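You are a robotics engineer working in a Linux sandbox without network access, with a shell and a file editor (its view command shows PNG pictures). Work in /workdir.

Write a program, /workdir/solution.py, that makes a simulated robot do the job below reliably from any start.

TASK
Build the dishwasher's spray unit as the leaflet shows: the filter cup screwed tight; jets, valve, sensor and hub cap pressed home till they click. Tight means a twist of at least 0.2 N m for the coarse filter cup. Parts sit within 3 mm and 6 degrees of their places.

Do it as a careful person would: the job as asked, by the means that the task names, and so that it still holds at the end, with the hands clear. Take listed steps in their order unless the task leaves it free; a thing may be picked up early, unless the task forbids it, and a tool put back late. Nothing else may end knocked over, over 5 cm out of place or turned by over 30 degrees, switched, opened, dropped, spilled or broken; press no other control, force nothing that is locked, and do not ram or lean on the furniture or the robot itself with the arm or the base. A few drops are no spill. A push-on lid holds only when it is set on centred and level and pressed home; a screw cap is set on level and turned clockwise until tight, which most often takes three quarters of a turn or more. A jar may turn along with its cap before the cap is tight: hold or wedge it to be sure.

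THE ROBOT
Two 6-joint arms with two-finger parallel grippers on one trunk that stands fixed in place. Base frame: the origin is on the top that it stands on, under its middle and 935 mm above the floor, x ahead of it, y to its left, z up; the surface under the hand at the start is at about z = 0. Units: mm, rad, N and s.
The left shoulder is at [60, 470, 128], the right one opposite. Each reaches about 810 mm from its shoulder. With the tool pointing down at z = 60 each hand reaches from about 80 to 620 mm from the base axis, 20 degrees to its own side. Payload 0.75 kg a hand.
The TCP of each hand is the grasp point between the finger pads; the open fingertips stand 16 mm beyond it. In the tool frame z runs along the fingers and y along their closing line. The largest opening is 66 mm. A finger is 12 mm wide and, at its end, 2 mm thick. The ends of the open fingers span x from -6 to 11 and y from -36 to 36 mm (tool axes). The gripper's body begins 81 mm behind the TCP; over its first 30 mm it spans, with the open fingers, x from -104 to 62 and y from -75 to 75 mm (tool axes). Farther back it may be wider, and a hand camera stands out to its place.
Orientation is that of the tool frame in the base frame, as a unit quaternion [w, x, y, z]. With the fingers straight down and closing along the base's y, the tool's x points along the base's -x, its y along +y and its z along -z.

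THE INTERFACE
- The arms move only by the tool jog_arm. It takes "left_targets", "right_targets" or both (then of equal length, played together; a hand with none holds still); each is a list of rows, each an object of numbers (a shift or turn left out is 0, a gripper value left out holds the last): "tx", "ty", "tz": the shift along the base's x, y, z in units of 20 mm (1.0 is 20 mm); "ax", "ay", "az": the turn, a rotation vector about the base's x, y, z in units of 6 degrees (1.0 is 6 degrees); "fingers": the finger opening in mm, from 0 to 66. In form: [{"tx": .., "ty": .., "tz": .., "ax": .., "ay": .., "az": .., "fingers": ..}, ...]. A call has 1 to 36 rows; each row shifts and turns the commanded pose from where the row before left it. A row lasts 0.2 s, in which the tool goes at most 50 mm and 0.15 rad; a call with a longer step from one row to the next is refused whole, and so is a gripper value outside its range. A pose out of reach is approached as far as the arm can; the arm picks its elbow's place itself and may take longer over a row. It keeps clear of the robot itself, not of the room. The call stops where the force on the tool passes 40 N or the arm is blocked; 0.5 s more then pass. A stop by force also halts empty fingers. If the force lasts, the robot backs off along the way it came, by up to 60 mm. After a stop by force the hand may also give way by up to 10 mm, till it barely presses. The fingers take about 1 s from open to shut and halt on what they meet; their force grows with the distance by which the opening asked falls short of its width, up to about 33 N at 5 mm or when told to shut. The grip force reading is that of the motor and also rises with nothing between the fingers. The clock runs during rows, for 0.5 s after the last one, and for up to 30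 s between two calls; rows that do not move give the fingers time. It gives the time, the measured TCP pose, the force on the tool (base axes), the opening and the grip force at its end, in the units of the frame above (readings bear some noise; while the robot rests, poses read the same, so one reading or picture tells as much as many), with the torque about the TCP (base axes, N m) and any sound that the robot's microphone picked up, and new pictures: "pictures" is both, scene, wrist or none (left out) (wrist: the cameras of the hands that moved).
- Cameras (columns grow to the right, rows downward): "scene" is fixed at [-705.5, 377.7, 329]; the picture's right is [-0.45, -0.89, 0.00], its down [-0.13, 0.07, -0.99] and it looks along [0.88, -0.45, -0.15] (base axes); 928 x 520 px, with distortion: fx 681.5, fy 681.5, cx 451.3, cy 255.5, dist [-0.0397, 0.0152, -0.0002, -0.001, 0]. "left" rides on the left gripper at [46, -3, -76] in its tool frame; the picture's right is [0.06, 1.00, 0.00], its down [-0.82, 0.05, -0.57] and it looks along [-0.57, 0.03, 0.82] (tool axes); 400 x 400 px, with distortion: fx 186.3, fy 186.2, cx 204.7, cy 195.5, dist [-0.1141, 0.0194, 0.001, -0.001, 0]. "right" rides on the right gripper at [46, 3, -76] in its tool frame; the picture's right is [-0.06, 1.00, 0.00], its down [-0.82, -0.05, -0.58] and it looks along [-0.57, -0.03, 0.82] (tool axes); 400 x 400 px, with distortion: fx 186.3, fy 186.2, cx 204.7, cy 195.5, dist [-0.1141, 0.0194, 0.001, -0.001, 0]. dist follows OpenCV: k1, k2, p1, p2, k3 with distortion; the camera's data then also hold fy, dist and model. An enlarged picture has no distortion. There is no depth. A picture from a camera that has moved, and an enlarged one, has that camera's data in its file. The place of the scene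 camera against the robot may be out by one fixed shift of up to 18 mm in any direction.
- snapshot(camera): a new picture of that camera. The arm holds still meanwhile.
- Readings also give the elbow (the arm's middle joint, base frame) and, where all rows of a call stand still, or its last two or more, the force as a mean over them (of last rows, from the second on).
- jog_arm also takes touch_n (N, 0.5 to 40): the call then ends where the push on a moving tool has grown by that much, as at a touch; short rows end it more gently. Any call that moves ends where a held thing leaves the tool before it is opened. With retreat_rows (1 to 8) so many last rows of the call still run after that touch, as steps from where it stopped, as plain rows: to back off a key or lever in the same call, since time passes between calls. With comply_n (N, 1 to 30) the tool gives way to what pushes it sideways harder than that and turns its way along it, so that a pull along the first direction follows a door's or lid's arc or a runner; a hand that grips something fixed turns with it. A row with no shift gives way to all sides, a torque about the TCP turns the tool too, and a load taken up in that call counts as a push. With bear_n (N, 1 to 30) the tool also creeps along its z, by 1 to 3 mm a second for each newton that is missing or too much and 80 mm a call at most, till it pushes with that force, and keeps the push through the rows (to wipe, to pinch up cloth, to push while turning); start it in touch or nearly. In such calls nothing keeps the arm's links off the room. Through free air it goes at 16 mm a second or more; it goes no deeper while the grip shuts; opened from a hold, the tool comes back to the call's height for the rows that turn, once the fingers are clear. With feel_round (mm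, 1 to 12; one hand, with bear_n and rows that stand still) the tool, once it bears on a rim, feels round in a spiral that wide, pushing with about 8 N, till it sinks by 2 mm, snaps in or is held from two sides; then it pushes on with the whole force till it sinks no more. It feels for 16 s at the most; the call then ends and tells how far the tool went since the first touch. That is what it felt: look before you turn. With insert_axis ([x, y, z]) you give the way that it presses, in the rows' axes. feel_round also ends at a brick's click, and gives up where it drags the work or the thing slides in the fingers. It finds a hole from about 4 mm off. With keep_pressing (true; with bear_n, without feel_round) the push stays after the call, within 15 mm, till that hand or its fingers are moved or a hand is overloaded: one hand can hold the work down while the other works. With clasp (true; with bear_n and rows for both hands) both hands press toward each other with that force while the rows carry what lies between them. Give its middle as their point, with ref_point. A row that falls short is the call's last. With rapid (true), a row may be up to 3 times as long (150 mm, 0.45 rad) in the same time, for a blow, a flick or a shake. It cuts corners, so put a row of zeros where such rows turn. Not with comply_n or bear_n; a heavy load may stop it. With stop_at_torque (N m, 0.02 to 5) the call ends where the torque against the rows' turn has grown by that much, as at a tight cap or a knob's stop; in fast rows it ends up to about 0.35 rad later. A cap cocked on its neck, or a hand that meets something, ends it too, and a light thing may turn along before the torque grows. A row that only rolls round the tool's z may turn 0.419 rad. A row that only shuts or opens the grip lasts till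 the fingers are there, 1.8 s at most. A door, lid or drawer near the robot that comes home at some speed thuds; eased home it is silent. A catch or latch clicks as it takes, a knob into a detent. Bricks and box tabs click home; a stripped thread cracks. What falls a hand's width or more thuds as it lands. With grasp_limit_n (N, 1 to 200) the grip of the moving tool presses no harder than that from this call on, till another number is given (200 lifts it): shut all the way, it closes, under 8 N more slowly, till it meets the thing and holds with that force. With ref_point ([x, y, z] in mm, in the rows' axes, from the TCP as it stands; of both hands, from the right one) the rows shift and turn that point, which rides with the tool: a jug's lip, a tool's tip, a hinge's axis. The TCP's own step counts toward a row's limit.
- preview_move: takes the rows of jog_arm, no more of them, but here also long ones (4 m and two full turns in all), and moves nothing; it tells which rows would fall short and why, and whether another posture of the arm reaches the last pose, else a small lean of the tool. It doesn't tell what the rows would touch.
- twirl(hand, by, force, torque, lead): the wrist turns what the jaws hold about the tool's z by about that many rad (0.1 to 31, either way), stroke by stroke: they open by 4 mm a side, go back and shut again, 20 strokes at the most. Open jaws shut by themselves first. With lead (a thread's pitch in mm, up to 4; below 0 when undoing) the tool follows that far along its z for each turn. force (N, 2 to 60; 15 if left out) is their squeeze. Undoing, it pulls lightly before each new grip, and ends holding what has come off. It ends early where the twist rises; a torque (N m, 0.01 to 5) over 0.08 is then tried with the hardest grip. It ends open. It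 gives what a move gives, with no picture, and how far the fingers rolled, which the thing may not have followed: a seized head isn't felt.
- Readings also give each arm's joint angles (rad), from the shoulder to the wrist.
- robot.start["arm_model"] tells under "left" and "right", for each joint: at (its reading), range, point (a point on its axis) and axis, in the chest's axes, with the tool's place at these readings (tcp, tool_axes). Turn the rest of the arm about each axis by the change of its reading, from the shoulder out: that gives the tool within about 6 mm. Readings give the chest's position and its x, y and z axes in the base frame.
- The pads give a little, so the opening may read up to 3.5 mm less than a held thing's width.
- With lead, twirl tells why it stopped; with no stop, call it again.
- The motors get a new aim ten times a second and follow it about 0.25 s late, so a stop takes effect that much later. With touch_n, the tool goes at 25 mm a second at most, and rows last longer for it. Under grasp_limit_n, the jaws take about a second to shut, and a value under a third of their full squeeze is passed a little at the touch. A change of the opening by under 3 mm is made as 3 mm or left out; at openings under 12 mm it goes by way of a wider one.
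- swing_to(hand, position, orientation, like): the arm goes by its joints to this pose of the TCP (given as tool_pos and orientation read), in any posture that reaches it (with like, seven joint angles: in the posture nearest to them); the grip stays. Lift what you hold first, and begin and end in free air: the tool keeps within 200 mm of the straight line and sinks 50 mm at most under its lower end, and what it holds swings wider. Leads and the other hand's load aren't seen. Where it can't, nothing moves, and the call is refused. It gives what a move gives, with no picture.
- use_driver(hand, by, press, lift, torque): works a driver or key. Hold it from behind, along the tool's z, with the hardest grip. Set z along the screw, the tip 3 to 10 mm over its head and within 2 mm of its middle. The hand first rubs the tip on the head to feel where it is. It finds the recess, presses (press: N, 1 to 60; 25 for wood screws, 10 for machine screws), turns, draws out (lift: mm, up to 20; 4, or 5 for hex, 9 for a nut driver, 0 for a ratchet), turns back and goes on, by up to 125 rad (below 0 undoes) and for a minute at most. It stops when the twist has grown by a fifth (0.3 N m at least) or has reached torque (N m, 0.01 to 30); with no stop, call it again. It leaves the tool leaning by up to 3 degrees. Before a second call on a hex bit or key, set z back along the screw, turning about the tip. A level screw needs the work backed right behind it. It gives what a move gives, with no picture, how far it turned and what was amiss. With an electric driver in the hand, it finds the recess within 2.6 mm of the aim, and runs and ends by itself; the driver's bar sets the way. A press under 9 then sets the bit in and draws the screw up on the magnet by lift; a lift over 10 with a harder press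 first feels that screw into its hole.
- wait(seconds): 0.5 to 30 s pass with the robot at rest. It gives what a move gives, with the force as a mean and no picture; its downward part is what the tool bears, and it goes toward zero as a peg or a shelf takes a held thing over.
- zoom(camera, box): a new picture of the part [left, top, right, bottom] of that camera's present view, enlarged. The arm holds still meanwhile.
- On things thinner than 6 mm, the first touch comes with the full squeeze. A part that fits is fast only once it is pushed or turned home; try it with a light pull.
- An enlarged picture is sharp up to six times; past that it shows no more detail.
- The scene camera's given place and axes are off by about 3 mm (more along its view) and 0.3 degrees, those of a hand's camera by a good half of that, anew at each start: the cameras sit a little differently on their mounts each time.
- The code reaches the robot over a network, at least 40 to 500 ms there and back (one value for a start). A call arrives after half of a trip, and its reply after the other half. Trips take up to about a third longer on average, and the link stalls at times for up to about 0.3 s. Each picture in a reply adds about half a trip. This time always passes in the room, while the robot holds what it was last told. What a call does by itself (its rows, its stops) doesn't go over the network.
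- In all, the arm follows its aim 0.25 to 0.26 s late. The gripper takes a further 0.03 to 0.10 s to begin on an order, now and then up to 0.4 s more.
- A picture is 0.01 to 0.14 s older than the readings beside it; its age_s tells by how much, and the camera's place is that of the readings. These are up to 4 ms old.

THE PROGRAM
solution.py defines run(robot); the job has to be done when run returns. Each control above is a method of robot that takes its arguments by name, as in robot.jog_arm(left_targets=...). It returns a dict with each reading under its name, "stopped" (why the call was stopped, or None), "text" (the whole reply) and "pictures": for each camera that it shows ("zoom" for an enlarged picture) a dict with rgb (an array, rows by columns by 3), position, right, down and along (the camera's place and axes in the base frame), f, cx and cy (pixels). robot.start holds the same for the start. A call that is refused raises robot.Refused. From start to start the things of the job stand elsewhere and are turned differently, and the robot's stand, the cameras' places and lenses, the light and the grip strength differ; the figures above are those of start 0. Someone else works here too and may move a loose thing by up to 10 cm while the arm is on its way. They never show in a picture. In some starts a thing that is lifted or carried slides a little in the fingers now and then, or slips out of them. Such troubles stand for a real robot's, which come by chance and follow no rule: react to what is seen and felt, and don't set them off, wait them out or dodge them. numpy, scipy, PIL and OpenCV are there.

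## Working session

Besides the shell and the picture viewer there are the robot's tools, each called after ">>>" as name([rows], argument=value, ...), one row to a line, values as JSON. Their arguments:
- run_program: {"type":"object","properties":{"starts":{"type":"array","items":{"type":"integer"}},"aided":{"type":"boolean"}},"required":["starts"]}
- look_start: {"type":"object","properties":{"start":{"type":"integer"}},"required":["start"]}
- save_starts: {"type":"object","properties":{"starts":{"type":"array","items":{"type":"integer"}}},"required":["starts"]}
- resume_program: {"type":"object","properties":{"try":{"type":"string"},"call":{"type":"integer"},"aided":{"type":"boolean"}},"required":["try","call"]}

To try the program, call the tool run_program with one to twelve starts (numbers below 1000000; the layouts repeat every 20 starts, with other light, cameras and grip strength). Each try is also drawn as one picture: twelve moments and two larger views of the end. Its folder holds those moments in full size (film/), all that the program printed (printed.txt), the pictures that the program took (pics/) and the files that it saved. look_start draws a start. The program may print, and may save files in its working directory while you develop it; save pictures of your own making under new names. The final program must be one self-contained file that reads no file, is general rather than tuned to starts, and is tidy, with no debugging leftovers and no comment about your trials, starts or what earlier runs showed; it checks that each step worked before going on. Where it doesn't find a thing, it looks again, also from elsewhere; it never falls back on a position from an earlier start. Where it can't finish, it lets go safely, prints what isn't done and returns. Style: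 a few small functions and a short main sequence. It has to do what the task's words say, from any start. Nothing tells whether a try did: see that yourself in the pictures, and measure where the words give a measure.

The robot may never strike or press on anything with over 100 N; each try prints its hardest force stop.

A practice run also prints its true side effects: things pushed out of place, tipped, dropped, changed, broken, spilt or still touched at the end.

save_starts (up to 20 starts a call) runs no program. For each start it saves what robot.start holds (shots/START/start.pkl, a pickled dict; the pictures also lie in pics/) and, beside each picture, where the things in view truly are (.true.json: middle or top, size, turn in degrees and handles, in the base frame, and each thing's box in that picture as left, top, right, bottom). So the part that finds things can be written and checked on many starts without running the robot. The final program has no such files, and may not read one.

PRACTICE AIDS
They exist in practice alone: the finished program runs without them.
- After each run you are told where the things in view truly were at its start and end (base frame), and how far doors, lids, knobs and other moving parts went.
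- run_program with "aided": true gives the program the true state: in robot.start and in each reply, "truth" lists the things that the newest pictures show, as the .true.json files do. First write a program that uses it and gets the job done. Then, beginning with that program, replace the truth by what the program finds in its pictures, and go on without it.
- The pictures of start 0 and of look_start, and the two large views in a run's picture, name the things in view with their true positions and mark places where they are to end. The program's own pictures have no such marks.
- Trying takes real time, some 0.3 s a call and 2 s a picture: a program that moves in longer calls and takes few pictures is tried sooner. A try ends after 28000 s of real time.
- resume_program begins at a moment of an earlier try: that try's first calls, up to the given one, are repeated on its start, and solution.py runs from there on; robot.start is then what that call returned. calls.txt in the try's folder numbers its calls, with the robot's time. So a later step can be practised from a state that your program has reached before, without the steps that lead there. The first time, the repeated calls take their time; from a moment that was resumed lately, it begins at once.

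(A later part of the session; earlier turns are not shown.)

```bash
cd /workdir && cat src/e_room.py src/f_find.py
```

```text
# ---------------------------------------------------------------- keeping clear of things

HAND_BODY = (((-74, (-19, 19), (-75, 75)), (-98, (-24, 24), (-75, 75))),                                    # rail
             ((-73, (40, 61), (-9, 9)), (-93, (30, 62), (-12, 12)), (-110, (20, 50), (-12, 12))),           # camera
             ((-97, (-104, -100), (-22, 22)), (-118, (-114, -40), (-22, 22)), (-138, (-75, -40), (-22, 22))),  # bracket
             ((-98, (-36, 32), (-40, 40)), (-140, (-38, 32), (-30, 30))))                                   # motor
ARM_BASE = Shape('arm base', [Solid(0, 100, 108), Solid(0, 190, 86)])     # as far as the robot keeps its hands off it
MAST = Shape('mast', [Solid(0, 62, 48), Solid(0, 160, 35, x=-5), Solid(0, 500, 40, x=-35)])
FIXTURES = [Thing(MAST, pose())] + [Thing(ARM_BASE, pose(shoulder(side) * (1, 1, 0))) for side in SIDES.values()]
UNSEEN = grid(steps(100, 700, 15), steps(-700, 700, 15), [135])     # what is kept clear of until the counter is known


class Bench:
    """The two hands and all that is known to be on the counter."""

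    def __init__(self, robot):
        self.readings = dict(robot.start)
        self.hands = [Hand(robot, self, name) for name in SIDES]
        self.sump, self.loose, self.heard = None, [], ''
        self.errand = None     # the hand that set out last, and where to
        self.clutter = UNSEEN
        self.daring = 0        # how much lower than it was put the clutter is taken to be

    @property
    def things(self):
        return FIXTURES + self.loose + (self.sump.family() if self.sump else [])

    def besides(self, *these):
        return [thing for thing in self.things if thing not in these]

    def fitted(self, shape):
        return next((thing for thing in self.sump.family() if thing.shape is shape), None)

    def mishaps_at(self, frame):
        return sum(norm((mishap - frame)[:2, 3]) < 30 for hand in self.hands for mishap in hand.mishaps)

    def lacks(self, shape):
        return sum(thing.shape is shape for thing in self.things) < KIT.count(shape)


@cache
def hand_points(opening):
    """Points (tool frame) that stand for the hand, and how far each is to keep from things."""
    finger = np.vstack([cloud(FINGER[:2], 7), cloud(FINGER[1:], 14)]) + opening / 2 * Y
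    points = np.vstack([finger, finger * (1, -1, 1)] + [cloud(slices, 19) for slices in HAND_BODY])
    return points, np.minimum(0.8 + 0.07 * (16 - points[:, 2]), 10)


def wide(opening):
    """The opening through which a hand looks before it works with this one."""
    return np.clip(opening + 9, 34, 66)


def link_points(side, q):
    """Points along the middle of the upper arm, and of the forearm up to the hand."""
    tool, places, _ = chain(side, q)
    return np.linspace(places[1], places[2], 12), np.vstack([np.linspace(places[2], places[4], 12), put(tool, -165 * Z)])


def strain(side, tools):
    """How awkward each pose is for the arm; infinite if it is out of reach."""
    q, tilt = joints_for(side, tools), np.arccos(np.clip(-tools[:, 2, 2], -1, 1))
    is_reached = np.all((q > LOWEST + 0.14) & (q < HIGHEST - 0.14), 1) & (q[:, 4] > 0.25) & (tilt < 60 * DEG)
    terms = tilt / 0.8, 0.5 / (q[:, 2] - 0.19), q[:, 3] / 2.5, 0.35 / (q[:, 4] + 0.01), q[:, 5] / 4
    return np.where(is_reached, np.square(terms).sum(0), np.inf)


class Space:
    """The room that a hand has while the other one stands at a given pose, or else at home."""

    def __init__(self, hand, other_tool=None, without=(), extras=()):
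        other, other_tool = hand.other, hand.other.home if other_tool is None else other_tool
        forearm = link_points(other.side, joints_for(other.side, other_tool))[1]
        self.hand, self.things = hand, [*hand.bench.besides(hand.held, *without), *extras]
        self.tree = cKDTree(np.vstack([hand.bench.clutter - hand.bench.daring * Z, put(other_tool, hand_points(20)[0])]
                                      + [forearm + 35 * way for way in (X, Y, Z, -X, -Y, -Z)]))

    def distance(self, points):
        return np.minimum(clearance(points, self.things), self.tree.query(points, distance_upper_bound=76)[0] - 6)

    def gaps(self, tool, opening):
        """How far the points of hand and forearm are from things at this pose, and how far they are to keep."""
        points, margins = hand_points(round(opening))
        points = put(tool, points)
        upper_arm, forearm = link_points(self.hand.side, joints_for(self.hand.side, tool))
        is_too_low = np.any(points[:, 2] < margins - 3 * bool(self.hand.held))
        if is_too_low or cKDTree(np.vstack([upper_arm, forearm[:-5]])).query(points)[0].min() < 45:
            return 0 * margins, margins
        return np.r_[self.distance(points), self.distance(forearm).min() - 32], np.r_[margins, 10]

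    def room(self, tool, opening):
        """How many times over the arm has the room that it needs at this pose."""
        return np.divide(*self.gaps(tool, opening)).min()

    def leeway(self, tool, opening):
        """How many mm the arm, with what it holds, has to spare at this pose."""
        hand = self.hand
        load = put(tool @ inv(hand.grasp), hand.held.shape.points) if hand.held else put(tool, [PINCH])
        return min(np.subtract(*self.gaps(tool, opening)).min(), self.distance(load).min() + 5, load[:, 2].min() + 5)

    def easiest(self, tools, opening, rise):
        """The pose, out of these, that is best reached from this far above, and what it costs."""
        strains = np.maximum(strain(self.hand.side, tools), strain(self.hand.side, pose(rise * Z) @ tools))
        for mishap in self.hand.mishaps:
            strains += 4 * (norm((tools - mishap)[:, :2, 3], axis=1) < 25) * (norm((tools - mishap)[:, :3, :3], axis=(1, 2)) < 0.25)
        best, least = None, np.inf
        for i in np.argsort(strains):
            if strains[i] + 0.2 >= least:
                break
            room = self.room(tools[i], opening)
            if room > 1:
                room = min(room, *(self.room(up(tools[i], height), wide(opening)) for height in (rise, 75)))
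            cost = strains[i] + 1.5 * max(0, 2.5 - room) ** 2
            if room > 1 and cost < least:
                best, least = tools[i], cost
        return best, least


def climb(hand, q, level):
    """Joint angles that take the tool up to that level: straight while the arm reaches, then from the shoulder."""
    tool, path = hand.true_pose(q, hand.errors), [q]
    for rise in np.arange(25, level - tool[2, 3] + 13, 25):
        q = hand.joints_at(up(tool, rise))
        path.append(q if q is not None and q[2] > 0.5 and q[4] > 0.2 else path[-1] - (0, 0.045, 0, 0, 0, 0))
    return path


def route(hand, target, opening):
    """Joint angles for the clearest way to the target: up, across (with the arm drawn in, if need be) and down."""
    space, start, end = Space(hand, hand.other.tool), hand.joints, hand.joints_at(target)
    best, least = None, np.inf

    def leeways(path, width=max(hand.opening, opening)):
        return np.array([space.leeway(hand.true_pose(q, hand.errors), width) for q in path])

    if end is None:
        raise Trouble('out of reach')
    for via in [], [np.r_[q[0], hand.joints_at(hand.home)[1:5], q[5]] for q in (start, end)]:
        for level in (0, 90, 130, 170, 210, 250, 300):
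            out, back = climb(hand, start, level), climb(hand, end, level)
            corners = [out[-1], *via, back[-1]]
            across = leeways(np.vstack([steps(a, b, (0.03, 0.03, 0.04, 0.08, 0.08, 0.12)) for a, b in zip(corners, corners[1:])]))
            risk = norm(np.maximum(18 - across, 0))
            if risk < least and across.min() > 0 and np.all(np.r_[leeways(out[2:]), leeways(back[1:], opening)] > -4):
                best, least = out + corners + back[::-1], risk
            if least == 0:
                return best
    if best is None:
        raise NoRoom('no clear way for the %s hand' % hand.name)
    return best


def travel(hand, target, opening=None, alone=True):
    """Takes the hand to the target through free air. If it is to work alone, the other hand goes home first."""
    if alone:
        park(hand.other)
    if not hand.aim_is_known:
        hand.follow(climb(hand, hand.joints, min(hand.tool[2, 3] + 60, 230)))
        hand.swing(hand.joints)
    hand.bench.errand = hand, target
    path = route(hand, target, opening or hand.opening)
    hand.follow(path, opening)
    if norm(gap(hand.tool, target)[:3]) > 8:
        hand.follow(path[-1:])
    if norm(gap(hand.tool, target)[:3]) > 10:
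        hand.forget_aim()
        raise Trouble('the %s hand did not arrive' % hand.name)


def park(hand):
    if norm(gap(hand.tool, hand.home)[:3]) > 20:
        travel(hand, hand.home, alone=False)


# ---------------------------------------------------------------- finding the things

CELL = 2.5
COUNTER = grid(steps(-20, 730, CELL), steps(-720, 560, CELL), [0]).reshape(len(steps(-20, 730, CELL)), -1, 3)


def patch(size):
    return cv2.getStructuringElement(cv2.MORPH_ELLIPSE, (int(size / CELL) | 1,) * 2)


def top_view(views, known, height, tint, floor=0):
    """A map of how much of the tint there is at that height: the median of the views that show each place."""
    layers, places = [], COUNTER + (floor + height) * Z
    bodies = [put(thing.pose, solid.corners()) for thing in known for solid in thing.shape.solids]
    bodies = [corners for corners in bodies if corners[:, 2].max() > floor + 0.5]
    for view in views:
        near = norm(places - view.eye, axis=-1) < 1.8 * view.eye[2]
        pixels = np.full(near.shape + (2,), -1.0)
        pixels[near] = view.pixels(places[near])
        likeness = view.rgb @ tint - 2 * abs(view.rgb @ np.cross(tint, unit(np.ones(3))))
        likeness = np.float32(likeness if tint in (LIGHT, DARK) else np.maximum(likeness, 0))
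        layers.append(np.where(view.sample(pixels, cv2.erode(view.free_of(bodies), None)), view.sample(pixels, likeness), np.inf))
    layers = np.sort(layers, 0)
    shown = np.isfinite(layers).sum(0)
    median = np.take_along_axis(layers, np.maximum(shown[None] - (tint is LIGHT), 0) // 2, 0)[0]
    return np.where(shown, median, np.median(median[shown > 0]))


def spots(bench, views, mark, floor, number, known):
    """The places that look most like the mark, each with its strength."""
    middle, inner, outer, tint = mark
    radii = np.hypot(*np.meshgrid(*[np.arange(-16, 17) * CELL] * 2))
    inside = (radii >= inner) & (radii <= outer)
    around = [radii < inner - 2] * (inner > 0) + [(radii > outer + 1) & (radii < outer + 8)]
    likeness = top_view(views, known, middle[2], tint, floor)
    strength = np.min([cv2.filter2D(likeness, -1, inside / inside.sum() - rest / rest.sum(), borderType=cv2.BORDER_REPLICATE)
                       for rest in around], 0)
    if floor:
        strength *= clearance(COUNTER + floor * Z, [bench.sump]) < 2
    peaks = (strength == cv2.dilate(strength, patch(22))) & (strength > 3)
    peaks[peaks] = cKDTree(bench.clutter).query(COUNTER[peaks] + 25 * Z)[0] > 8
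    return sorted(zip(strength[peaks], COUNTER[peaks] + floor * Z), key=lambda spot: -spot[0])[:number]


def resting_poses(shape, place):
    """The ways, unlike in their outline, in which a round part may rest on that place."""
    headings = () if not shape.lies else turns(6) / 2 if shape.disc else turns(20)
    return [shape.resting(place, 0)] + [shape.resting(place, heading, shape.lies) for heading in headings]


def guesses(bench, views, shape, floor=0, slack=5):
    """Where the shape's marks suggest it: for each such place its strength and the poses it may have there."""
    known = FIXTURES if shape is SUMP else bench.things
    if len(shape.marks) == 1:
        return [(strength, resting_poses(shape, place))
                for strength, place in spots(bench, views, shape.marks[0], floor, KIT.count(shape) + 2, known)]
    marks = [(np.multiply(mark[0], (1, 1, 0)), spots(bench, views, mark, floor, 25, known)) for mark in shape.marks]
    pairs = [(min(s, t), [pose(a, (bearing(b - a) - bearing(second - first)) * Z) @ pose(-first)])
             for (first, ones), (second, others) in combinations(marks, 2)
             for s, a in ones for t, b in others if abs(norm(b - a) - norm(second - first)) < slack + 0.03 * norm(b - a)]
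    return sorted(pairs, key=lambda pair: -pair[0])[:4 * shape.spins]


def sliding(thing, shift, turn, play=1.0):
    """The doubt of a resting thing's pose: it may have slid and turned; the rest is the camera's own play."""
    is_round = thing.shape.spins > 2 and abs(thing.axis[2]) > 0.9
    return shift, shift, 1.5 * play, 0.005 * play, 0.005 * play, 0 if is_round else turn


def best_fit(views, known, shape, poses):
    """The pose, out of these, that is borne out best by three of the views with a good sight of the place."""
    first = Thing(shape, poses[0])
    views = sorted(views, key=lambda view: -unhidden(view, first.points, known).mean() ** 2 / norm(first.middle - view.eye))[:5]

    def refit(view, frame, search):
        return fit(view, Thing(shape, frame), sliding(Thing(shape, frame), search, 0.2, 0.2), search, known)

    starts = sorted((refit(view, frame, 0.3 * shape.width + 2) for view in views[:2 + 2 * (len(poses) == 1)] for frame in poses), reverse=True)
    rounds = [sorted(refit(view, start.pose, 4) for view in views)[-3:] for start in starts[:4]]
    return max(Fit(np.mean([found.score for found in fits[fits[0].count == 0:]]), max(fits).pose) for fits in rounds)


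def find_parts(bench, views, shapes, floor=0):
    """Adds those of the missing parts of these shapes that the views show resting at that height."""
    for shape in dict.fromkeys(shapes):
        guessed = guesses(bench, views, shape, floor) if bench.lacks(shape) else []
        fits = [(strength, best_fit(views, bench.things, shape, poses))
                for strength, poses in guessed if strength > 0.3 * guessed[0][0]]
        for strength, found in sorted(fits, key=lambda entry: -entry[0] * entry[1].score ** 4 * 0.4 ** bench.mishaps_at(entry[1].pose)):
            part = Thing(shape, found.pose, floor)
            is_new = clearance(part.middle[None], bench.things)[0] > 3
            log('.cand', shape.name, float(strength), found.score, part.middle, is_new)
            if found.score > 0.42 and is_new and bench.lacks(shape):
                bench.loose.append(part)


def sight_sump(view, guess):
    sump, found = view.hand.bench.sump, Fit(0, guess)
    for doubt, search in ((10, 10, 10, 0.05, 0.05, 0.1), 25), ((20, 20, 20, 0.1, 0.1, 0.1), 0):
        load = [Thing(part.shape, found.pose @ inv(sump.pose) @ part.pose) for part in sump.family()[1:]] if sump else []
        found = fit(view, Thing(SUMP, found.pose), doubt, search, load)
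    return found


def find_sump(bench, views):
    """The sump's rough pose, from views that need not agree with each other."""
    fits = [sight_sump(view, poses[0]) for view in views for _, poses in guesses(bench, [view], SUMP, slack=9)]
    fits += [sight_sump(view, bench.sump.pose) for view in views if bench.sump]
    best = max(fits, key=lambda found: found.count * found.score ** 4, default=Fit())
    if best.score < 0.5:
        raise Trouble('the sump is not to be seen')
    return Thing(SUMP, best.pose).rested()


def find_clutter(views, known):
    """Points on the large light things about: a flared wire basket, and boards that lie or lean back."""
    light = top_view(views, known, 10, LIGHT)
    light *= (clearance(COUNTER, known) > 12) / np.median(light)
    filled = cv2.morphologyEx(np.uint8(light > 1.7), cv2.MORPH_CLOSE, patch(40))
    cv2.drawContours(filled, cv2.findContours(filled, cv2.RETR_EXTERNAL, cv2.CHAIN_APPROX_SIMPLE)[0], -1, 1, cv2.FILLED)
    large = filled & cv2.dilate(cv2.erode(filled, patch(140)), patch(200))
    solid = cv2.morphologyEx(np.uint8(light > 1.5), cv2.MORPH_OPEN, patch(25))
    basket = large & (cv2.blur(large * (solid - 0.33), (81, 81)) < 0)
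    slopes = 1.6 * CELL * cv2.distanceTransform(large - basket, cv2.DIST_L2, 3)
    inside = cv2.erode(large, patch(10))
    basket, heights = inside & cv2.dilate(basket, patch(160)), inside * np.maximum(slopes, 30)
    layers = [(z, (heights >= z) | cv2.dilate(basket, patch(0.27 * z)) * (z < 125)) for z in range(25, 270, 16)]
    lines = (np.indices(large.shape) % 4 == 0).sum(0)
    return np.vstack([COUNTER[layer * lines > cv2.erode(layer, None)] + z * Z for z, layer in layers])
```

```bash
cd /workdir && cat src/g_survey.py src/h_plan.py
```

```text
# ---------------------------------------------------------------- looking

STATIONS = ((240, 500), (380, 470), (470, 370), (440, 190), (360, 90), (250, 90), (140, 140), (190, 300))


def look_from(hand, tools):
    """The view from the first of these poses that the hand can take, if there is one."""
    space = Space(hand)
    for tool, cost in zip(tools, strain(hand.side, np.array(tools))):
        if cost < 4 and space.leeway(tool, 66) > 20:
            travel(hand, tool, 66)
            return [hand.look()]
    return []


def overview(bench, heading):
    """Views of the whole counter from above."""
    return [view for hand in bench.hands for x, y in STATIONS
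            for view in look_from(hand, [pose((x, -y * hand.side, z)) @ attitude(heading * hand.side) for z in (220, 190)])]


def orbit(hand, centre):
    """Views of that point with the wrist in many postures."""
    outward, views = unit((centre - shoulder(hand.side)) * (1, 1, 0)), []
    for heading, tilt in ((150, -25), (120, -45), (60, -25), (10, -25), (0, 0), (-60, -5), (-100, -30), (-150, -45)):
        facing = attitude(bearing(outward) + heading * DEG, tilt * DEG) @ pose((28, 0, -158))
        views += look_from(hand, [pose(centre - back * outward) @ facing for back in range(0, 260, 20)])
    return views


def survey(bench, heading):
    """Finds the sump, measures the arms' errors on it, and then finds all else."""
    views = overview(bench, heading)
    sump = find_sump(bench, views)
    near_views = [view for hand in bench.hands[::-1] for view in orbit(hand, put(sump, (25, 0, 60)))]
    sightings = [(view, found) for view in views + near_views
                 if (found := sight_sump(view, sump)).score > 0.7 and found.count > 100]
    log('sightings', [view.hand.name[0] + '%d' % (found.score * 100) for view, found in sightings])
    if any(sum(view.hand is hand for view, _ in sightings) < 5 for hand in bench.hands):
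        raise Trouble('the sump is not seen well enough')
    bench.sump = Thing(SUMP, calibrate(bench.hands, sightings, sump), is_home=True)
    log('sump', g6(np.eye(4), bench.sump.pose), [hand.errors[:6] / DEG for hand in bench.hands])
    views = [view.hand.view(*view.source) for view in views + near_views]
    for heading in 0.8, -0.8, None:
        bench.clutter = UNSEEN
        find_parts(bench, views, [ARM])
        bench.clutter = find_clutter(views, bench.things)
        find_parts(bench, views, KIT)
        log('found', len(bench.loose), draw_map(bench, views))
        if heading is None or not any(map(bench.lacks, KIT)):
            break
        views += overview(bench, heading)


def search(bench, heading):
    """Looks how the sump and the spray arm on it stand now, and for the missing parts, on the counter and on the sump."""
    views, arm = overview(bench, heading), bench.fitted(ARM)
    sump = find_sump(bench, views)
    log('sump again', g6(bench.sump.pose, sump))
    if abs(put(sump, SUMP.corners) - put(bench.sump.pose, SUMP.corners)).max() > 6:
        bench.sump.move_to(sump)
    if arm:
        poses = [arm.pose @ pose(turn=angle * Z) for angle in steps(-1.5, 1.5, 0.1)]
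        found = best_fit(views, bench.besides(*arm.family()), ARM, poses)
        log('arm again', found.score, g6(arm.pose, found.pose))
        arm.move_to(pose(arm.at, bearing(found.pose[:, 0]) * Z))
    for floor in 0, DECK + 1:
        find_parts(bench, views, KIT, floor)
    log('found', len(bench.loose), draw_map(bench, views))


def measure(view, thing, doubt, reach=0.0, least=0.33):
    """The pose in which the view shows the thing."""
    found = fit(view, thing, doubt, reach, view.hand.bench.besides(thing))
    log('see', thing.shape.name, found.score, found.count, g6(thing.pose, found.pose))
    if found.score < least:
        raise Trouble('the %s is not where it was' % thing.shape.name)
    return found.pose


def is_reversed(view, part):
    """Looks for the disc on the end that is taken for the top. Tells whether the other end is the likelier top."""
    shape, top = part.shape, put(part.pose, part.shape.height * Z)
    if not shape.disc or unit(view.eye - top) @ part.axis < 0.55:
        return False
    pixels, scale = view.pixels(put(part.pose, circle(0, 0, shape.height, shape.disc))), view.scale(top)
    shifts = grid(*[steps(-1.5, 1.5, 0.15) * scale] * 2)
    strength = contrast(view, pixels[:, None] + shifts, unit(pixels - pixels.mean(0)), np.zeros((len(pixels), 3)), 0.25 * scale)
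    clearness = np.log(np.median(strength, 0).max() / (np.percentile(strength, 30) + 0.3) + 0.1)
    part.sureness = min(part.sureness + (clearness - 1.07) * (1 if part.is_lying else 3), 1.2)
    log('disc', shape.name, float(clearness), float(part.sureness), 'lying' if part.is_lying else 'up', 'facing', unit(view.eye - top) @ part.axis, crop(view, top))
    return part.sureness < 0


def examine(hand, part):
    """Measures a loose part from close by. Returns its pose as this hand sees it."""
    shape, others = part.shape, hand.bench.besides(part)
    view = hand.look(np.vstack([part.points + offset for offset in circle(0, 0, 0, 9)[::9]]))
    found = fit(view, part, sliding(part, 5, 0.15, 0.6), 8, others)
    if found.score < 0.6:
        poses = [part.pose] + (resting_poses(shape, (*part.middle[:2], part.floor)) if shape.lies else [])
        found = best_fit([view], others, shape, poses)
    rested = Thing(shape, Thing(shape, found.pose, part.floor).rested())
    part.pose = moved(rested.pose, Thing(shape, found.pose).middle - rested.middle)
    hand.bench.loose.remove(part)
    part.pose = seen = measure(view, part, sliding(part, 3, 0.1, 0.1), least=0.47)
    hand.bench.loose.append(part)
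    if is_reversed(view, part):
        part.reverse()
    part.pose = part.rested()
    return seen


def in_hand(view, part, others):
    """The fit of a held part. It may have slid, but it counts as tipped only where nothing else fits."""
    axes, lever = view.tool[:3, :3], part.at - put(view.tool, PINCH)
    doubt = np.block([[axes, np.cross(axes.T, lever).T], [0 * axes, axes]]) * (1.5, 1, 1.2, 0.01, 0.015, 0.015)

    def tipped(angle, reach=3):
        start = view.tool @ pose(PINCH, angle * Y) @ pose(-PINCH) @ inv(view.tool) @ part.pose
        return fit(view, Thing(part.shape, start), doubt, reach, others)

    found = clearly_better(tipped(0, 0), tipped(0), 0.05)
    return found if found.score > 0.45 else clearly_better(found, max(tipped(0, 7), *map(tipped, steps(-0.3, 0.3, 0.1))), 0.2)


def clearly_better(usual, rival, margin):
    return rival if rival.score > usual.score + margin else usual


def check_grasp(hand):
    """Measures how the part sits in the fingers. Tells whether its top is at the end that was taken for it."""
    part, view = hand.held, hand.look(hand.held.points)
    found = in_hand(view, part, hand.bench.besides(part))
    log('see', part.shape.name, found.score, found.count)
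    if found.score < 0.3:
        raise Trouble('the %s is not as it was in the fingers' % part.shape.name)
    part.pose = found.pose
    log('  in hand', g6(inv(hand.grasp), inv(view.tool) @ part.pose))
    was_wrong = is_reversed(view, part)
    if was_wrong:
        part.reverse()
        hand.picked_at = hand.picked_at @ part.shape.flip
    hand.grasp = inv(part.pose) @ view.tool
    return not was_wrong


def sticks_in(hand, seat):
    """Whether the seat's part is seen in it or, unless it fits loosely, on its mouth."""
    frame = seat.frame(sight_guide(hand, seat.guide, seat.at))
    perch = up(frame, seat.mouth - 2)
    poses = [frame] + [perch, *perch @ spins(8) @ pose(turn=0.5 * Y)] * (seat.fit != 'loose')
    view = hand.look(np.vstack([put(frame, seat.shape.points) for frame in poses]))
    found = max(fit(view, Thing(seat.shape, frame), (1, 1, 2, 0.08, 0.08, 0.02), 2, hand.bench.things) for frame in poses)
    log('in seat?', seat.shape.name, found.score, found.count, g6(frame, found.pose))
    return found.score > 0.55


def sight_arm(hand, least):
    """The mounted spray arm's pose as this hand sees it. It may have swung on its hub."""
    arm = hand.bench.fitted(ARM)
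    seen = measure(hand.look(), arm, (1.5, 1.5, 1, 0.02, 0.02, 0.08), 10, least)
    arm.move_to(pose(arm.at, bearing(seen[:, 0]) * Z))
    return seen


def sight_guide(hand, shape, spot):
    """The pose of a fitted thing as this hand sees it round that spot of it."""
    bench, guide = hand.bench, hand.bench.fitted(shape)
    if shape is ARM:
        try:
            seen = sight_arm(hand, 0.47)
        except Trouble:     # the hand may hide nearly all of it
            seen = measure(hand.look(put(guide.pose, circle(*spot, 35))), guide, (2, 2, 1, 0.002, 0.002, 0.002), 5, 0.42)
    else:
        is_covered = hand.held and hand.held.shape is STRAINER
        sump = measure(hand.look(), bench.sump, (3, 3, 1.5, 0.004, 0.004, 0.003 if is_covered else 0.04), 8)
        seen = sump @ inv(bench.sump.pose) @ guide.pose
        bench.sump.move_to(Thing(SUMP, sump).rested())
    view = hand.look(put(seen, circle(*spot, 35)))
    close = clearly_better(*(fit(view, Thing(shape, seen), (shift, shift, 0.8, 0.002, 0.002, 0.002), reach, bench.besides(guide))
                             for shift, reach in ((0.8, 0), (2, 5))), 0.05)
    log('close', shape.name, close.score, close.count, g6(seen, close.pose))
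    return close.pose if close.score > 0.4 else seen


# ---------------------------------------------------------------- choosing how to take things

RISE = 30     # how far above its work a hand stops to look


@dataclass(eq=False)
class Seat:
    shape: Shape
    guide: Shape        # what the part goes into or onto
    at: tuple           # where its foot comes to rest, in the guide's frame
    mouth: float        # how far above that it first meets the guide
    fit: str = 'loose'  # or 'click', 'tight' or 'screw'
    ledges: tuple = ()  # further heights at which it may catch

    def frame(self, guide_pose):
        """The part's upright pose in this seat."""
        return pose(put(guide_pose, self.at), bearing(guide_pose[:, 0]) * Z)


# In the leaflet's order.
SEATS = [Seat(SENSOR, SUMP, (*SENSOR_PORT, 45.2), 6.8, 'click'), Seat(VALVE, SUMP, (*VALVE_PORT, 45.2), 6.8, 'click'),
         Seat(TUBE, SUMP, (WELL, 0, 11.7), 32.3), Seat(STRAINER, SUMP, (0, 0, 44.5), 90.5, ledges=(37.5, 14.2)),
         Seat(CUP, TUBE, (0, 0, 4.7), 42.3, 'screw'),
         Seat(SEAL, SUMP, (0, 0, 82), 53, 'tight'), Seat(BEARING, SUMP, (0, 0, 90.3), 44.7), Seat(ARM, SUMP, (0, 0, 100.5), 34.5),
         Seat(THRUST, SUMP, (0, 0, 118.5), 16.5), Seat(CAP, SUMP, (0, 0, 126.5), 8.5, 'click'),
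         *(Seat(WASH_JET, ARM, (x, 0, 13), 5.3, 'click') for x in INNER_SOCKETS),
         *(Seat(DRIVE_JET, ARM, (x, 0, 13), 5.3, 'click') for x in END_SOCKETS)]


def next_seats(bench):
    """The free seats for the kind of part that comes next."""
    free = [seat for seat in SEATS if all(thing.seat is not seat for thing in bench.things)]
    return [seat for seat in free if seat.shape is free[0].shape]


def seated(bench, seat, **state):
    """The seat's part as it is to sit."""
    return Thing(seat.shape, seat.frame(bench.fitted(seat.guide).pose), seat=seat, **state)


@dataclass(eq=False)
class Hold:
    hand: Hand
    grasp: np.ndarray     # the tool's pose in the part's frame

    def tools(self, thing):
        """The tool poses in which the hold fits the thing where it is."""
        return thing.pose @ spins(thing.shape.spins) @ self.grasp


def grasp_at(point, slant, bite, heading=0.0):
    return pose(point) @ attitude(heading, -slant * DEG) @ pose(bite * Z - PINCH)


def grasps(shape):
    """The firm ways to hold a part: from its top, and ever more from its side."""
    firm = [grasp_at(shape.grip, slant, shape.bite - 2.5 * abs(np.sin(2 * slant * DEG)), heading)
            for slant in ((0, 20, 33, 39, 45, 52, 65, 90, 110, -90) if shape.lies else (0, 18, 33))
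            for heading in turns(1 + (shape.spins == 1))]
    return firm + [shape.flip @ grasp_at(shape.grip, 45, 2.8)] * bool(shape.disc)


def cramped_grasps(shape):
    """More ways to get a peg out of a tight place: with the very fingertips, across it or from end to end."""
    middle = shape.height / 2 * Z
    level = [grasp_at(middle, side * slant, 2.5) for slant in range(50, 131, 10) for side in (1, -1)]
    level.append(pose(middle, np.pi / 2 * X) @ pose(2.5 * Z - PINCH))
    return [pose(turn=roll * DEG * Z) @ grasp for grasp in level for roll in (0, 7.5, -7.5) if shape.disc]


def touches(point, leans=(0, 18, 33, 45)):
    """Tool poses in which the fingertips, upright or leaning, touch this point from above."""
    return np.vstack([pose(point) @ spins(16) @ attitude(0, -lean * DEG) @ pose(5 * (lean > 0) * X - PINCH)
                      for lean in leans])


def prop_spot(arm, seat):
    """Where the spray arm is to be held down while a jet is pressed into this seat: at its other end."""
    end = END_SOCKETS[seat.at[0] < 0]
    return end, 0, 32.5 if any(jet.seat.at[0] == end for jet in arm.bears) else 13.5


def prop_pose(hand, seat):
    arm = hand.bench.fitted(ARM)
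    return Space(hand).easiest(touches(put(arm.pose, prop_spot(arm, seat)) + 10 * Z), 0, RISE)


def space_at(hand, seat, part):
    """The room for a hand that works at this seat, and what the other hand's help there costs."""
    prop, cost = prop_pose(hand.other, seat) if seat and seat.guide is ARM else (None, 0)
    return Space(hand, prop, [part]), cost


def resting_places(bench, part):
    """The part as it could be set down on the free places of the counter."""
    shape, places = part.shape, grid(steps(110, 470, 45), steps(-360, 360, 45), [0])
    columns = places[:, None] + steps(0, 120, 20)[:, None] * Z
    is_free = Space(bench.hands[0], without=[part]).distance(columns).min(1) > shape.width / 2 + 30
    attitudes = [(0, 0)] + [(heading, shape.lies) for heading in turns(12) if shape.lies]
    return [Thing(shape, shape.resting(place, *angles)) for place in places[is_free] for angles in attitudes
            if shape.spins > 2]


def stays_in_reach(bench, part, place):
    """Whether the part, if left in this place, can still be taken with ease once the spray arm is on."""
    top_works = Thing(TOP_WORKS, bench.sump.pose)
    for hand in bench.hands:
        space = Space(hand, without=[part], extras=[top_works])
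        if any(space.easiest(Hold(hand, grasp).tools(place), part.shape.gape(grasp), RISE)[1] < 2.5 for grasp in grasps(part.shape)):
            return True
    return False


def plan(bench, part, starts, goals):
    """The cheapest chain of holds and resting places that takes the part from one of the starts to one of the goals."""
    holds = [Hold(hand, grasp) for hand in bench.hands for grasp in grasps(part.shape)]
    makeshifts = [Hold(hand, grasp) for hand in bench.hands for grasp in cramped_grasps(part.shape)]
    places, spaces = goals + resting_places(bench, part), cache(lambda hand, seat: space_at(hand, seat, part))
    tickets, reached = count(), set()
    queue = [(0, next(tickets), None, [start]) for start in starts]
    while queue:
        cost, _, unchecked, chain_so_far = heappop(queue)
        last = chain_so_far[-1]
        if last in reached or cost == np.inf:
            continue
        if unchecked:
            hold, place, estimate = unchecked
            space, help_cost = spaces(hold.hand, place.seat)
            rise = RISE + (place.seat.mouth if place.seat else 0)
            cost += help_cost + space.easiest(hold.tools(place), part.shape.gape(hold.grasp), rise)[1] - estimate
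            heappush(queue, (cost, next(tickets), None, chain_so_far))
        elif last in goals:
            log('plan', part.shape.name, float(cost), tell(chain_so_far))
            return chain_so_far
        else:
            reached.add(last)
            for following in set(places if isinstance(last, Hold) else holds + makeshifts * (last in starts)) - reached:
                hold, place = (last, following) if isinstance(last, Hold) else (following, last)
                estimate = strain(hold.hand.side, hold.tools(place)).min()
                detour = 7 * (place not in goals) if following is place else 12 * (hold not in holds)
                heappush(queue, (cost + estimate + detour, next(tickets), (hold, place, estimate), chain_so_far + [following]))
    raise NoRoom('no way to take the %s to its place' % part.shape.name)
```

```bash
cd /workdir && cat src/i_work.py src/j_main.py
```

```text
# ---------------------------------------------------------------- taking and fitting the parts

GRIP_BEARS = 0.85     # the push that a grip bears without slipping, as a share of its squeeze


def easiest_tool(hand, tools, opening, part, seat=None):
    tool, _ = space_at(hand, seat, part)[0].easiest(tools, opening, RISE + (seat.mouth if seat else 0))
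    if tool is None:
        raise NoRoom('no room for the hand at the %s' % part.shape.name)
    return tool


def holds(hand, width):
    return -5 < hand.opening - width < 1.5


def pick(hold, part, slack):
    """Looks closely at the part and lifts it, unless it turns out to lie otherwise than planned for, by more than the slack."""
    hand, shape, expected = hold.hand, part.shape, part.pose
    tool = easiest_tool(hand, hold.tools(part), shape.gape(hold.grasp), part)
    travel(hand, up(tool, RISE), wide(shape.gape(hold.grasp)))
    seen = examine(hand, part)
    if norm(part.at - expected[:3, 3]) > slack or part.axis @ expected[:3, 2] < 0.99:
        return
    tool = seen @ inv(expected) @ tool
    hand.settle(up(tool, 18), 1.2, 2, stride=10, fingers=shape.gape(hold.grasp))
    hand.settle(tool, 0.7, 3, stride=6)
    log('at grasp', g6(tool, hand.tool))
    if hand.above(tool) > 4:
        raise Trouble('the fingers do not get round the %s' % shape.name)
    hand.grip(0, grasp_limit_n=shape.squeeze)
    log('grip', hand.opening, hand.readings[hand.name + '_gripper_force'])
    if not holds(hand, shape.span(hold.grasp)):
        raise Trouble('the fingers missed the %s' % shape.name)
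    hand.held, hand.grasp, hand.picked_at = part, hold.grasp, tool @ inv(hold.grasp)
    hand.glide(up(tool, RISE), 12)
    check_grasp(hand)


def let_go(hand):
    opening, hand.held = hand.held.shape.gape(hand.grasp) if hand.held else min(hand.opening + 10, 66), None
    hand.grip(opening)
    hand.glide(up(hand.tool, 25), 8)


def set_down(hand, place, floor):
    part = hand.held
    hand.settle(up(place @ hand.grasp, 5), 1, 2, stride=10)
    hand.glide(up(place @ hand.grasp, -0.7), 2)
    log('set down', g6(place, part.pose))
    let_go(hand)
    part.floor = floor
    part.pose = part.rested()


def prop(hand, seat):
    """Sets the shut fingers on the spray arm's other end, so that a push on this seat can't lever the cap off."""
    arm = hand.bench.fitted(ARM)
    spot, (tool, _) = prop_spot(arm, seat), prop_pose(hand, seat)
    expected = put(arm.pose, spot)
    travel(hand, up(tool, RISE), wide(0))
    tool = moved(tool, (put(sight_guide(hand, ARM, spot), spot) - expected) * (1, 1, 0))
    hand.grip(0, grasp_limit_n=200)
    hand.settle(tool, 0.8, 3, stride=10)
    hand.glide(up(tool, -10), 3)
    log('prop', hand.name, g6(up(tool, -10), hand.tool))


def go_to_work(hand, tool, seat, opening=None):
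    is_propped = seat and seat.guide is ARM
    if is_propped:
        prop(hand.other, seat)
    travel(hand, tool, opening, alone=not is_propped)


def lift_prop(hand, seat):
    if seat.guide is ARM:
        hand.glide(up(hand.tool, 25), 6)


def push(pushes):
    """Has each hand of these (hand, tool pose, newtons) push down from that pose, all at once."""
    targets = {}
    for hand, tool, force in pushes:
        q = hand.joints_at(tool)
        targets[hand.name + '_targets'] = hand.rows(np.linspace(hand.aim, hand.aim_for(q, 0) + hand.load(q, -force * Z), 4)[1:])
    hand.call('jog_arm', **targets)


def press(hand, seat, goal, most):
    """Pushes toward the goal ever harder, till it clicks, catches, skids or bears that force. Tells whether it clicked."""
    bench, propped, force, heights = hand.bench, hand.other.tool, 3, [hand.above(goal)]

    def push_with(newtons):
        pushes = [(hand, up(goal, hand.above(goal)), newtons)]
        push(pushes + [(hand.other, propped, newtons * abs(seat.at[0]) / END_SOCKETS[1])] * (seat.guide is ARM))

    with suppress(Trouble):
        while force <= most and 'snap' not in bench.heard and heights[-1] > -3.5:
            before = norm(gap(goal, hand.tool)[:2])
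            push_with(force)
            log('  push', force, g6(goal, hand.tool), hand.readings[hand.name + '_ft_force'], g6(propped, hand.other.tool)[:3], hand.readings[hand.other.name + '_ft_force'])
            heights.append(hand.above(goal))
            is_caught = force >= 15 and heights[-1] > max(heights[2] - 0.4, seat.mouth - 2)
            if hand.held and (is_caught or norm(gap(goal, hand.tool)[:2]) > max(before + 1.5, 2.8)):
                break
            force += 3 * (heights[-1] > heights[-2] - 2)
    push_with(0)
    return 'snap' in bench.heard


def lower(hand, goal, height, depth):
    """Eases the tool this far past a height above the goal at which it may catch. Tells whether it got by."""
    hand.settle(up(goal, height + 3.5), stride=12)
    log('above', g6(up(goal, height + 3.5), hand.tool))
    hand.glide(up(goal, height - depth), 2.2)
    log('  lower', float(height - depth), g6(goal, hand.tool), hand.readings[hand.name + '_ft_force'])
    return hand.above(goal) < height - depth / 2


def seat_in_sight(hand, seat):
    """The held part's pose in the seat, as the hand sees it, turned as little as may be."""
    guide = sight_guide(hand, seat.guide, np.add(seat.at, seat.mouth * Z))
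    frames = seat.frame(guide) @ spins(seat.shape.spins if seat.shape.spins <= 2 else 720)
    return frames[np.argmax(frames[:, :3, 1] @ hand.held.pose[:3, 1])]


def enters(hand, seat, place):
    """Tries to put the held part into that place. Tells whether it went in far enough to be let go."""
    part, goal = hand.held, place @ hand.grasp
    if seat.fit == 'tight':
        lower(hand, goal, seat.mouth, 3)
        press(hand, seat, goal, 6)
        return check_grasp(hand) and norm((seat_in_sight(hand, seat)[:3, 3] - part.middle)[:2]) < 2
    if seat.fit == 'click':
        lower(hand, goal, seat.mouth, 3)
        start = hand.tool
        if press(hand, seat, goal, GRIP_BEARS * hand.readings[hand.name + '_gripper_force']):
            return True
        return hand.above(start) < -1.5 and check_grasp(hand) and norm(seat_in_sight(hand, seat)[:3, 3] - part.at) < seat.mouth - 1.5
    if not all(lower(hand, goal, height, 7) for height in (seat.mouth, *seat.ledges)):
        return False
    hand.glide(goal, 5)
    log('  down', g6(goal, hand.tool), hand.readings[hand.name + '_ft_force'])
    return hand.above(goal) < 7


def insert(hand, seat, nudge):
    """Puts the held part into the seat, or lifts it again if it catches."""
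    bench, part, place = hand.bench, hand.held, seat_in_sight(hand, seat)
    if enters(hand, seat, moved(place, nudge)):
        is_home = seat.fit == 'loose' or 'snap' in bench.heard
        bench.loose.remove(part)
        bench.fitted(seat.guide).bears.append(seated(bench, seat, is_home=is_home, hinge=hand.tool[:3, 1]))
        let_go(hand)
        log('FITTED', part.shape.name, is_home, after(hand, bench.fitted(seat.guide).bears[-1]))
    else:
        hand.glide(up(place @ hand.grasp, seat.mouth + RISE), 9)
        check_grasp(hand)
    lift_prop(hand.other, seat)


def first_plan(bench, parts, goals):
    """A plan for the part in hand, or else for the nearest of these that has any. Returns the part, too."""
    for hand in bench.hands:
        if hand.held:
            return hand.held, plan(bench, hand.held, [Hold(hand, hand.grasp)], goals)
    trouble = Trouble('the %s is not to be found' % goals[0].shape.name)
    for part in sorted(parts, key=lambda part: (not part.sureness, norm(part.at - bench.sump.at))):
        is_unsure = part.shape.disc and part.is_lying and not part.sureness
        try:
            steps_ahead = plan(bench, part, [part] + [Thing(part.shape, part.pose @ part.shape.flip)] * bool(is_unsure), goals)
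        except Trouble as reason:
            trouble = reason
            continue
        part.pose = steps_ahead[0].pose
        return part, steps_ahead
    raise trouble


def bring(bench, parts, goals):
    """Takes one of the parts to one of the goals, setting it down and taking it anew wherever that is needed."""
    nudges = [0 * Z, 0 * Z, *circle(0, 0, 0, 1.2)[::9]]
    for move in range(20):
        part, (first, second, *_) = first_plan(bench, parts, goals)
        parts = [part]
        if isinstance(second, Hold):
            pick(second, part, 5 + move)
            continue
        hand, seat = first.hand, second.seat
        tool = easiest_tool(hand, first.tools(second), part.shape.gape(first.grasp), part, seat)
        go_to_work(hand, up(tool, RISE + (seat.mouth if seat else 0)), seat)
        if check_grasp(hand):
            insert(hand, seat, nudges.pop(0)) if seat else set_down(hand, tool @ inv(first.grasp), 0)
        if second in goals and not hand.held:
            return
        if not nudges:
            break
    raise Trouble('the %s does not get to its place' % part.shape.name)


def install(bench, seats):
    bring(bench, [part for part in bench.loose if part.shape is seats[0].shape], [seated(bench, seat) for seat in seats])


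def clear_away(bench):
    """Moves those loose parts into the open that the spray arm would shut in."""
    for part in [part for part in bench.loose if part.shape is not ARM and not stays_in_reach(bench, part, part)]:
        clutter = cKDTree(np.vstack([bench.clutter] + [fixture.points for fixture in FIXTURES]))
        bring(bench, [part], [place for place in resting_places(bench, part)
                              if norm(place.at - bench.sump.at) > 260 and clutter.query(place.at)[0] > 150])


def pressing_pose(bench, part):
    """The hand, and its pose, with which the fingertips best rest on a part in its seat: across its hinge if they can."""
    seat, options = part.seat, []
    for hand in bench.hands:
        space, help_cost = space_at(hand, seat, part)
        for slant in (0, 18, 33):
            tools = touches(part.at + (part.shape.height - 10) * Z, [slant])
            for chosen, extra in (abs(tools[:, :3, 1] @ part.hinge) < 0.4, 0), (..., 25):
                tool, cost = space.easiest(tools[chosen], part.shape.gape(np.eye(4)), RISE + seat.mouth + 10)
                options.append((cost + help_cost + slant + extra, hand, tool))
    cost, hand, tool = min(options, key=lambda option: option[0])
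    if cost == np.inf:
        raise NoRoom('no room to press the %s' % part.shape.name)
    return hand, up(tool, 10)


def squeeze_upright(bench, part):
    """Grips a part that sticks in its seat. Returns the hand, and its pose with the fingertips on the part once that is home."""
    seat, shape, (hand, goal) = part.seat, part.shape, pressing_pose(bench, part)
    expected, gape = part.at, shape.gape(np.eye(4))
    go_to_work(hand, up(goal, RISE + seat.mouth), seat, wide(gape))
    goal = moved(goal, put(sight_guide(hand, seat.guide, np.add(seat.at, seat.mouth * Z)), seat.at) - expected)
    hand.settle(up(goal, seat.mouth + 5), 1, 2, stride=10, fingers=gape)
    hand.settle(up(goal, seat.mouth - 3 - shape.height + shape.grip[2] - shape.bite), 0.7, 3, stride=5)
    hand.grip(0, grasp_limit_n=min(shape.squeeze, 15))
    log('  squeezed', hand.opening, g6(goal, hand.tool), 'slant', np.arccos(-goal[2, 2]) / DEG, 'hinge', goal[:3, 1] @ part.hinge)
    part.hinge, part.presses = goal[:3, 1], part.presses + 1
    return hand, goal


def take_out(hand, part):
    """Lifts a part that is gripped in its seat, to be set down in the open and taken anew."""
    bench, hold = hand.bench, Hold(hand, inv(part.pose) @ hand.tool)
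    place = plan(bench, part, [hold], resting_places(bench, part))[1]
    hand.picked_at = easiest_tool(hand, hold.tools(place), part.shape.gape(hold.grasp), part) @ inv(hold.grasp)
    hand.held, hand.grasp = Thing(part.shape, part.pose, sureness=-1), hold.grasp
    bench.fitted(part.seat.guide).bears.remove(part)
    bench.loose.append(hand.held)
    hand.glide(up(hand.tool, RISE), 6)


def press_home(bench, part):
    """Presses a part home with the fingertips set apart. One that has failed to click this way before is taken out."""
    seat, shape, (hand, goal) = part.seat, part.shape, squeeze_upright(bench, part)
    if seat.fit == 'click' and part.presses > 1 and holds(hand, shape.width) and 'snap' not in bench.heard:
        take_out(hand, part)
        raise Trouble('the %s does not click' % shape.name)
    is_upright = hand.opening < shape.width + 1.5
    hand.grip(shape.gape(np.eye(4)), grasp_limit_n=200)
    hand.glide(up(goal, seat.mouth + 5), 6)
    if is_upright:
        hand.grip(shape.width * (0.8 if seat.fit == 'tight' else 0.45))
        lower(hand, goal, seat.mouth, 4)
        part.is_home = press(hand, seat, goal, 36) or seat.fit == 'tight' and abs(hand.above(goal)) < 2.5
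    log('  ended', hand.above(goal), hand.opening)
    if hand.above(goal) < -2.5 and not part.is_home:
        bench.fitted(seat.guide).bears.remove(part)
    hand.glide(up(goal, seat.mouth + 20), 9)
    lift_prop(hand.other, seat)
    log('PRESSED', shape.name, bool(part.is_home), after(hand, part))
    if not part.is_home:
        raise Trouble('the %s is not home' % shape.name)


def take_to_turn(bench, part, angle, squeeze):
    """Grips a fitted part from above, so that the wrist can turn it by that angle. Returns the hand."""
    seat, grasp, options = part.seat, grasps(part.shape)[0], []
    for hand in bench.hands:
        space = Space(hand, without=[part])
        for tool in Hold(hand, grasp).tools(part):
            sweep = np.array([rolled(tool, turn) for turn in steps(0, angle, 0.3)])
            cost = strain(hand.side, sweep).max()
            if cost < np.inf and abs(np.diff(joints_for(hand.side, sweep)[:, 5])).max() < 1:
                openings = np.pad([part.shape.width] * (len(sweep) - 2), 1, constant_values=part.shape.gape(grasp))
                options += [(cost, hand, tool)] * bool(min(map(space.room, sweep, openings)) > 1)
    if not options:
        raise NoRoom('no room to turn the %s' % part.shape.name)
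    _, hand, tool = min(options, key=lambda option: option[0])
    expected = part.at
    travel(hand, up(tool, RISE + 10), part.shape.gape(grasp))
    sight_guide(hand, SUMP, (0, 0, DECK))
    tool = moved(tool, measure(hand.look(part.points), part, (2, 2, 2, 0.005, 0.005, 0), 5)[:3, 3] - expected)
    hand.settle(up(tool, 16), 1, 2)
    hand.settle(tool, 0.6, 3, stride=6)
    hand.grip(0, grasp_limit_n=squeeze)
    log('turn grip', hand.opening, g6(tool, hand.tool), tool[2, 3])
    if not holds(hand, part.shape.width):
        raise Trouble('the fingers missed the %s' % part.shape.name)
    return hand


def rolled(tool, angle):
    """The tool turned anticlockwise about the upright line through its fingertips."""
    tip = put(tool, PINCH)
    return pose(tip, angle * Z) @ pose(-tip) @ tool


def screw_tight(bench, cup, stroke=-3.9, pitch=4.0):
    """Turns the cup clockwise by its flange till the twist has grown well past what counts as tight."""
    free_twists = []
    for _ in range(5):
        hand = take_to_turn(bench, cup, stroke, 24)
        start = hand.tool
        for angles in np.linspace(0, stroke, 66)[1:].reshape(-1, 5):
            hand.jog([hand.aim_for(hand.joints_at(up(rolled(start, angle), angle * pitch / (2 * np.pi))), 0) for angle in angles])
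            twist = hand.readings[hand.name + '_moment'][2]
            log('  turn', float(angles[-1]), hand.readings[hand.name + '_moment'], hand.readings[hand.name + '_ft_force'], g6(start, hand.tool)[2], 'lag %.4f' % (hand.aim[5] - hand.joints[5]))
            cup.is_home = len(free_twists) > 0 and twist > np.median(free_twists) + 0.27
            if cup.is_home:
                break
            free_twists.append(min(twist, 0.2))
        cup.pose = up(cup.pose, hand.tool[2, 3] - start[2, 3])
        let_go(hand)
        if cup.is_home:
            log('TIGHT', after(hand, cup))
            return
    raise Trouble('the filter cup does not get tight')


def go_over(bench, point, part):
    """Takes the nearer hand to that point, to look at the part. Returns the hand."""
    hand = min(bench.hands, key=lambda hand: norm(point - shoulder(hand.side)))
    travel(hand, easiest_tool(hand, touches(point), 66, part), 66)
    return hand


def search_seats(bench):
    """Looks whether a missing part has dropped into the seat that it was meant for."""
    for seat in next_seats(bench):
        part = seated(bench, seat, is_home=seat.fit == 'loose', hinge=X)
        if bench.lacks(seat.shape) and sticks_in(go_over(bench, part.middle + (seat.mouth + 50) * Z, part), seat):
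            bench.fitted(seat.guide).bears.append(part)


def arm_angle(bench):
    """How far the spray arm has to turn to lie along the sump."""
    return (gap(bench.fitted(ARM).pose, bench.sump.pose)[5] + np.pi / 2) % np.pi - np.pi / 2


def straighten_arm(bench):
    """Turns the spray arm back along the sump if it has swung round on its hub."""
    arm = bench.fitted(ARM)
    for _ in range(4):
        hand = go_over(bench, arm.at + 90 * Z, arm)
        sight_guide(hand, SUMP, (0, 0, DECK))
        sight_arm(hand, 0.35)
        angle = arm_angle(bench)
        log('arm angle', angle / DEG)
        if abs(angle) < 2.5 * DEG:
            return
        hand = take_to_turn(bench, arm, angle, 8)
        hand.glide(rolled(hand.tool, angle))
        let_go(hand)
        arm.move_to(moved(arm.pose, np.r_[0, 0, 0, angle * Z]))
    raise Trouble('the spray arm does not lie along the sump')


# ---------------------------------------------------------------- the job

MOST_DARING = 27      # how much lower the clutter may be taken to be where there is no room otherwise


def free_hands(bench):
    """Puts back what a hand still holds, and takes both hands out of the way."""
    for hand in bench.hands:
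        if hand.held and not holds(hand, hand.held.shape.span(hand.grasp)):
            bench.loose.remove(hand.held)
            hand.held = None
        if not hand.held and hand.opening > 5:
            hand.grip(min(hand.opening + 10, 66))
    for hand in sorted(bench.hands, key=lambda hand: hand.opening < 5):
        park(hand)
    for hand in bench.hands:
        if hand.held:
            travel(hand, up(hand.picked_at @ hand.grasp, RISE))
            set_down(hand, hand.picked_at, hand.held.floor)
            park(hand)


def take_stock(bench, setbacks, headings):
    """Frees the hands and looks for what is missing: the more setbacks in a row, the more thoroughly."""
    free_hands(bench)
    if not bench.sump:
        survey(bench, next(headings))
    elif setbacks > 1 or any(map(bench.lacks, KIT)):
        search(bench, next(headings))
        if setbacks > 1:
            search_seats(bench)


def advance(bench):
    """Takes the next step of the leaflet. Tells whether the job is done."""
    if 'pop' in bench.heard and bench.fitted(CAP):
        bench.fitted(CAP).is_home = False
    bench.heard, bench.errand = '', None
    unfastened, seats = [part for part in bench.sump.family() if not part.is_home], next_seats(bench)
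    log('=== step', checkpoint(bench))
    if unfastened:
        (screw_tight if unfastened[0].seat.fit == 'screw' else press_home)(bench, unfastened[0])
    elif seats:
        if seats[0].shape is ARM and bench.daring < MOST_DARING:
            clear_away(bench)
        if seats[0].guide is ARM and abs(arm_angle(bench)) > 10 * DEG:
            straighten_arm(bench)
        install(bench, seats)
    else:
        straighten_arm(bench)
        free_hands(bench)
    return not (unfastened or seats or 'pop' in bench.heard)


def give_up(bench):
    for _ in range(3):
        with suppress(Trouble):
            free_hands(bench)
    done = [thing.seat for thing in bench.things if thing.is_home]
    print('Not done:', ', '.join(seat.shape.name for seat in SEATS if seat not in done) or 'turning the spray arm along the sump')


def run(robot):
    bench, setbacks, headings = Bench(robot), 0, cycle((0, 0, 0.8, -0.8))
    for _ in range(80):
        try:
            if setbacks or not bench.sump:
                take_stock(bench, setbacks, headings)
            if advance(bench):
                print('The spray unit is built.')
                return
            setbacks = bench.daring = 0
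        except Trouble as trouble:
            log('TROUBLE', trouble)
            if bench.errand:
                bench.errand[0].mishaps.append(bench.errand[1])
            bench.daring = min(bench.daring + 9 * isinstance(trouble, NoRoom), MOST_DARING)
            setbacks += 1
            if setbacks > 5:
                break
    give_up(bench)
```

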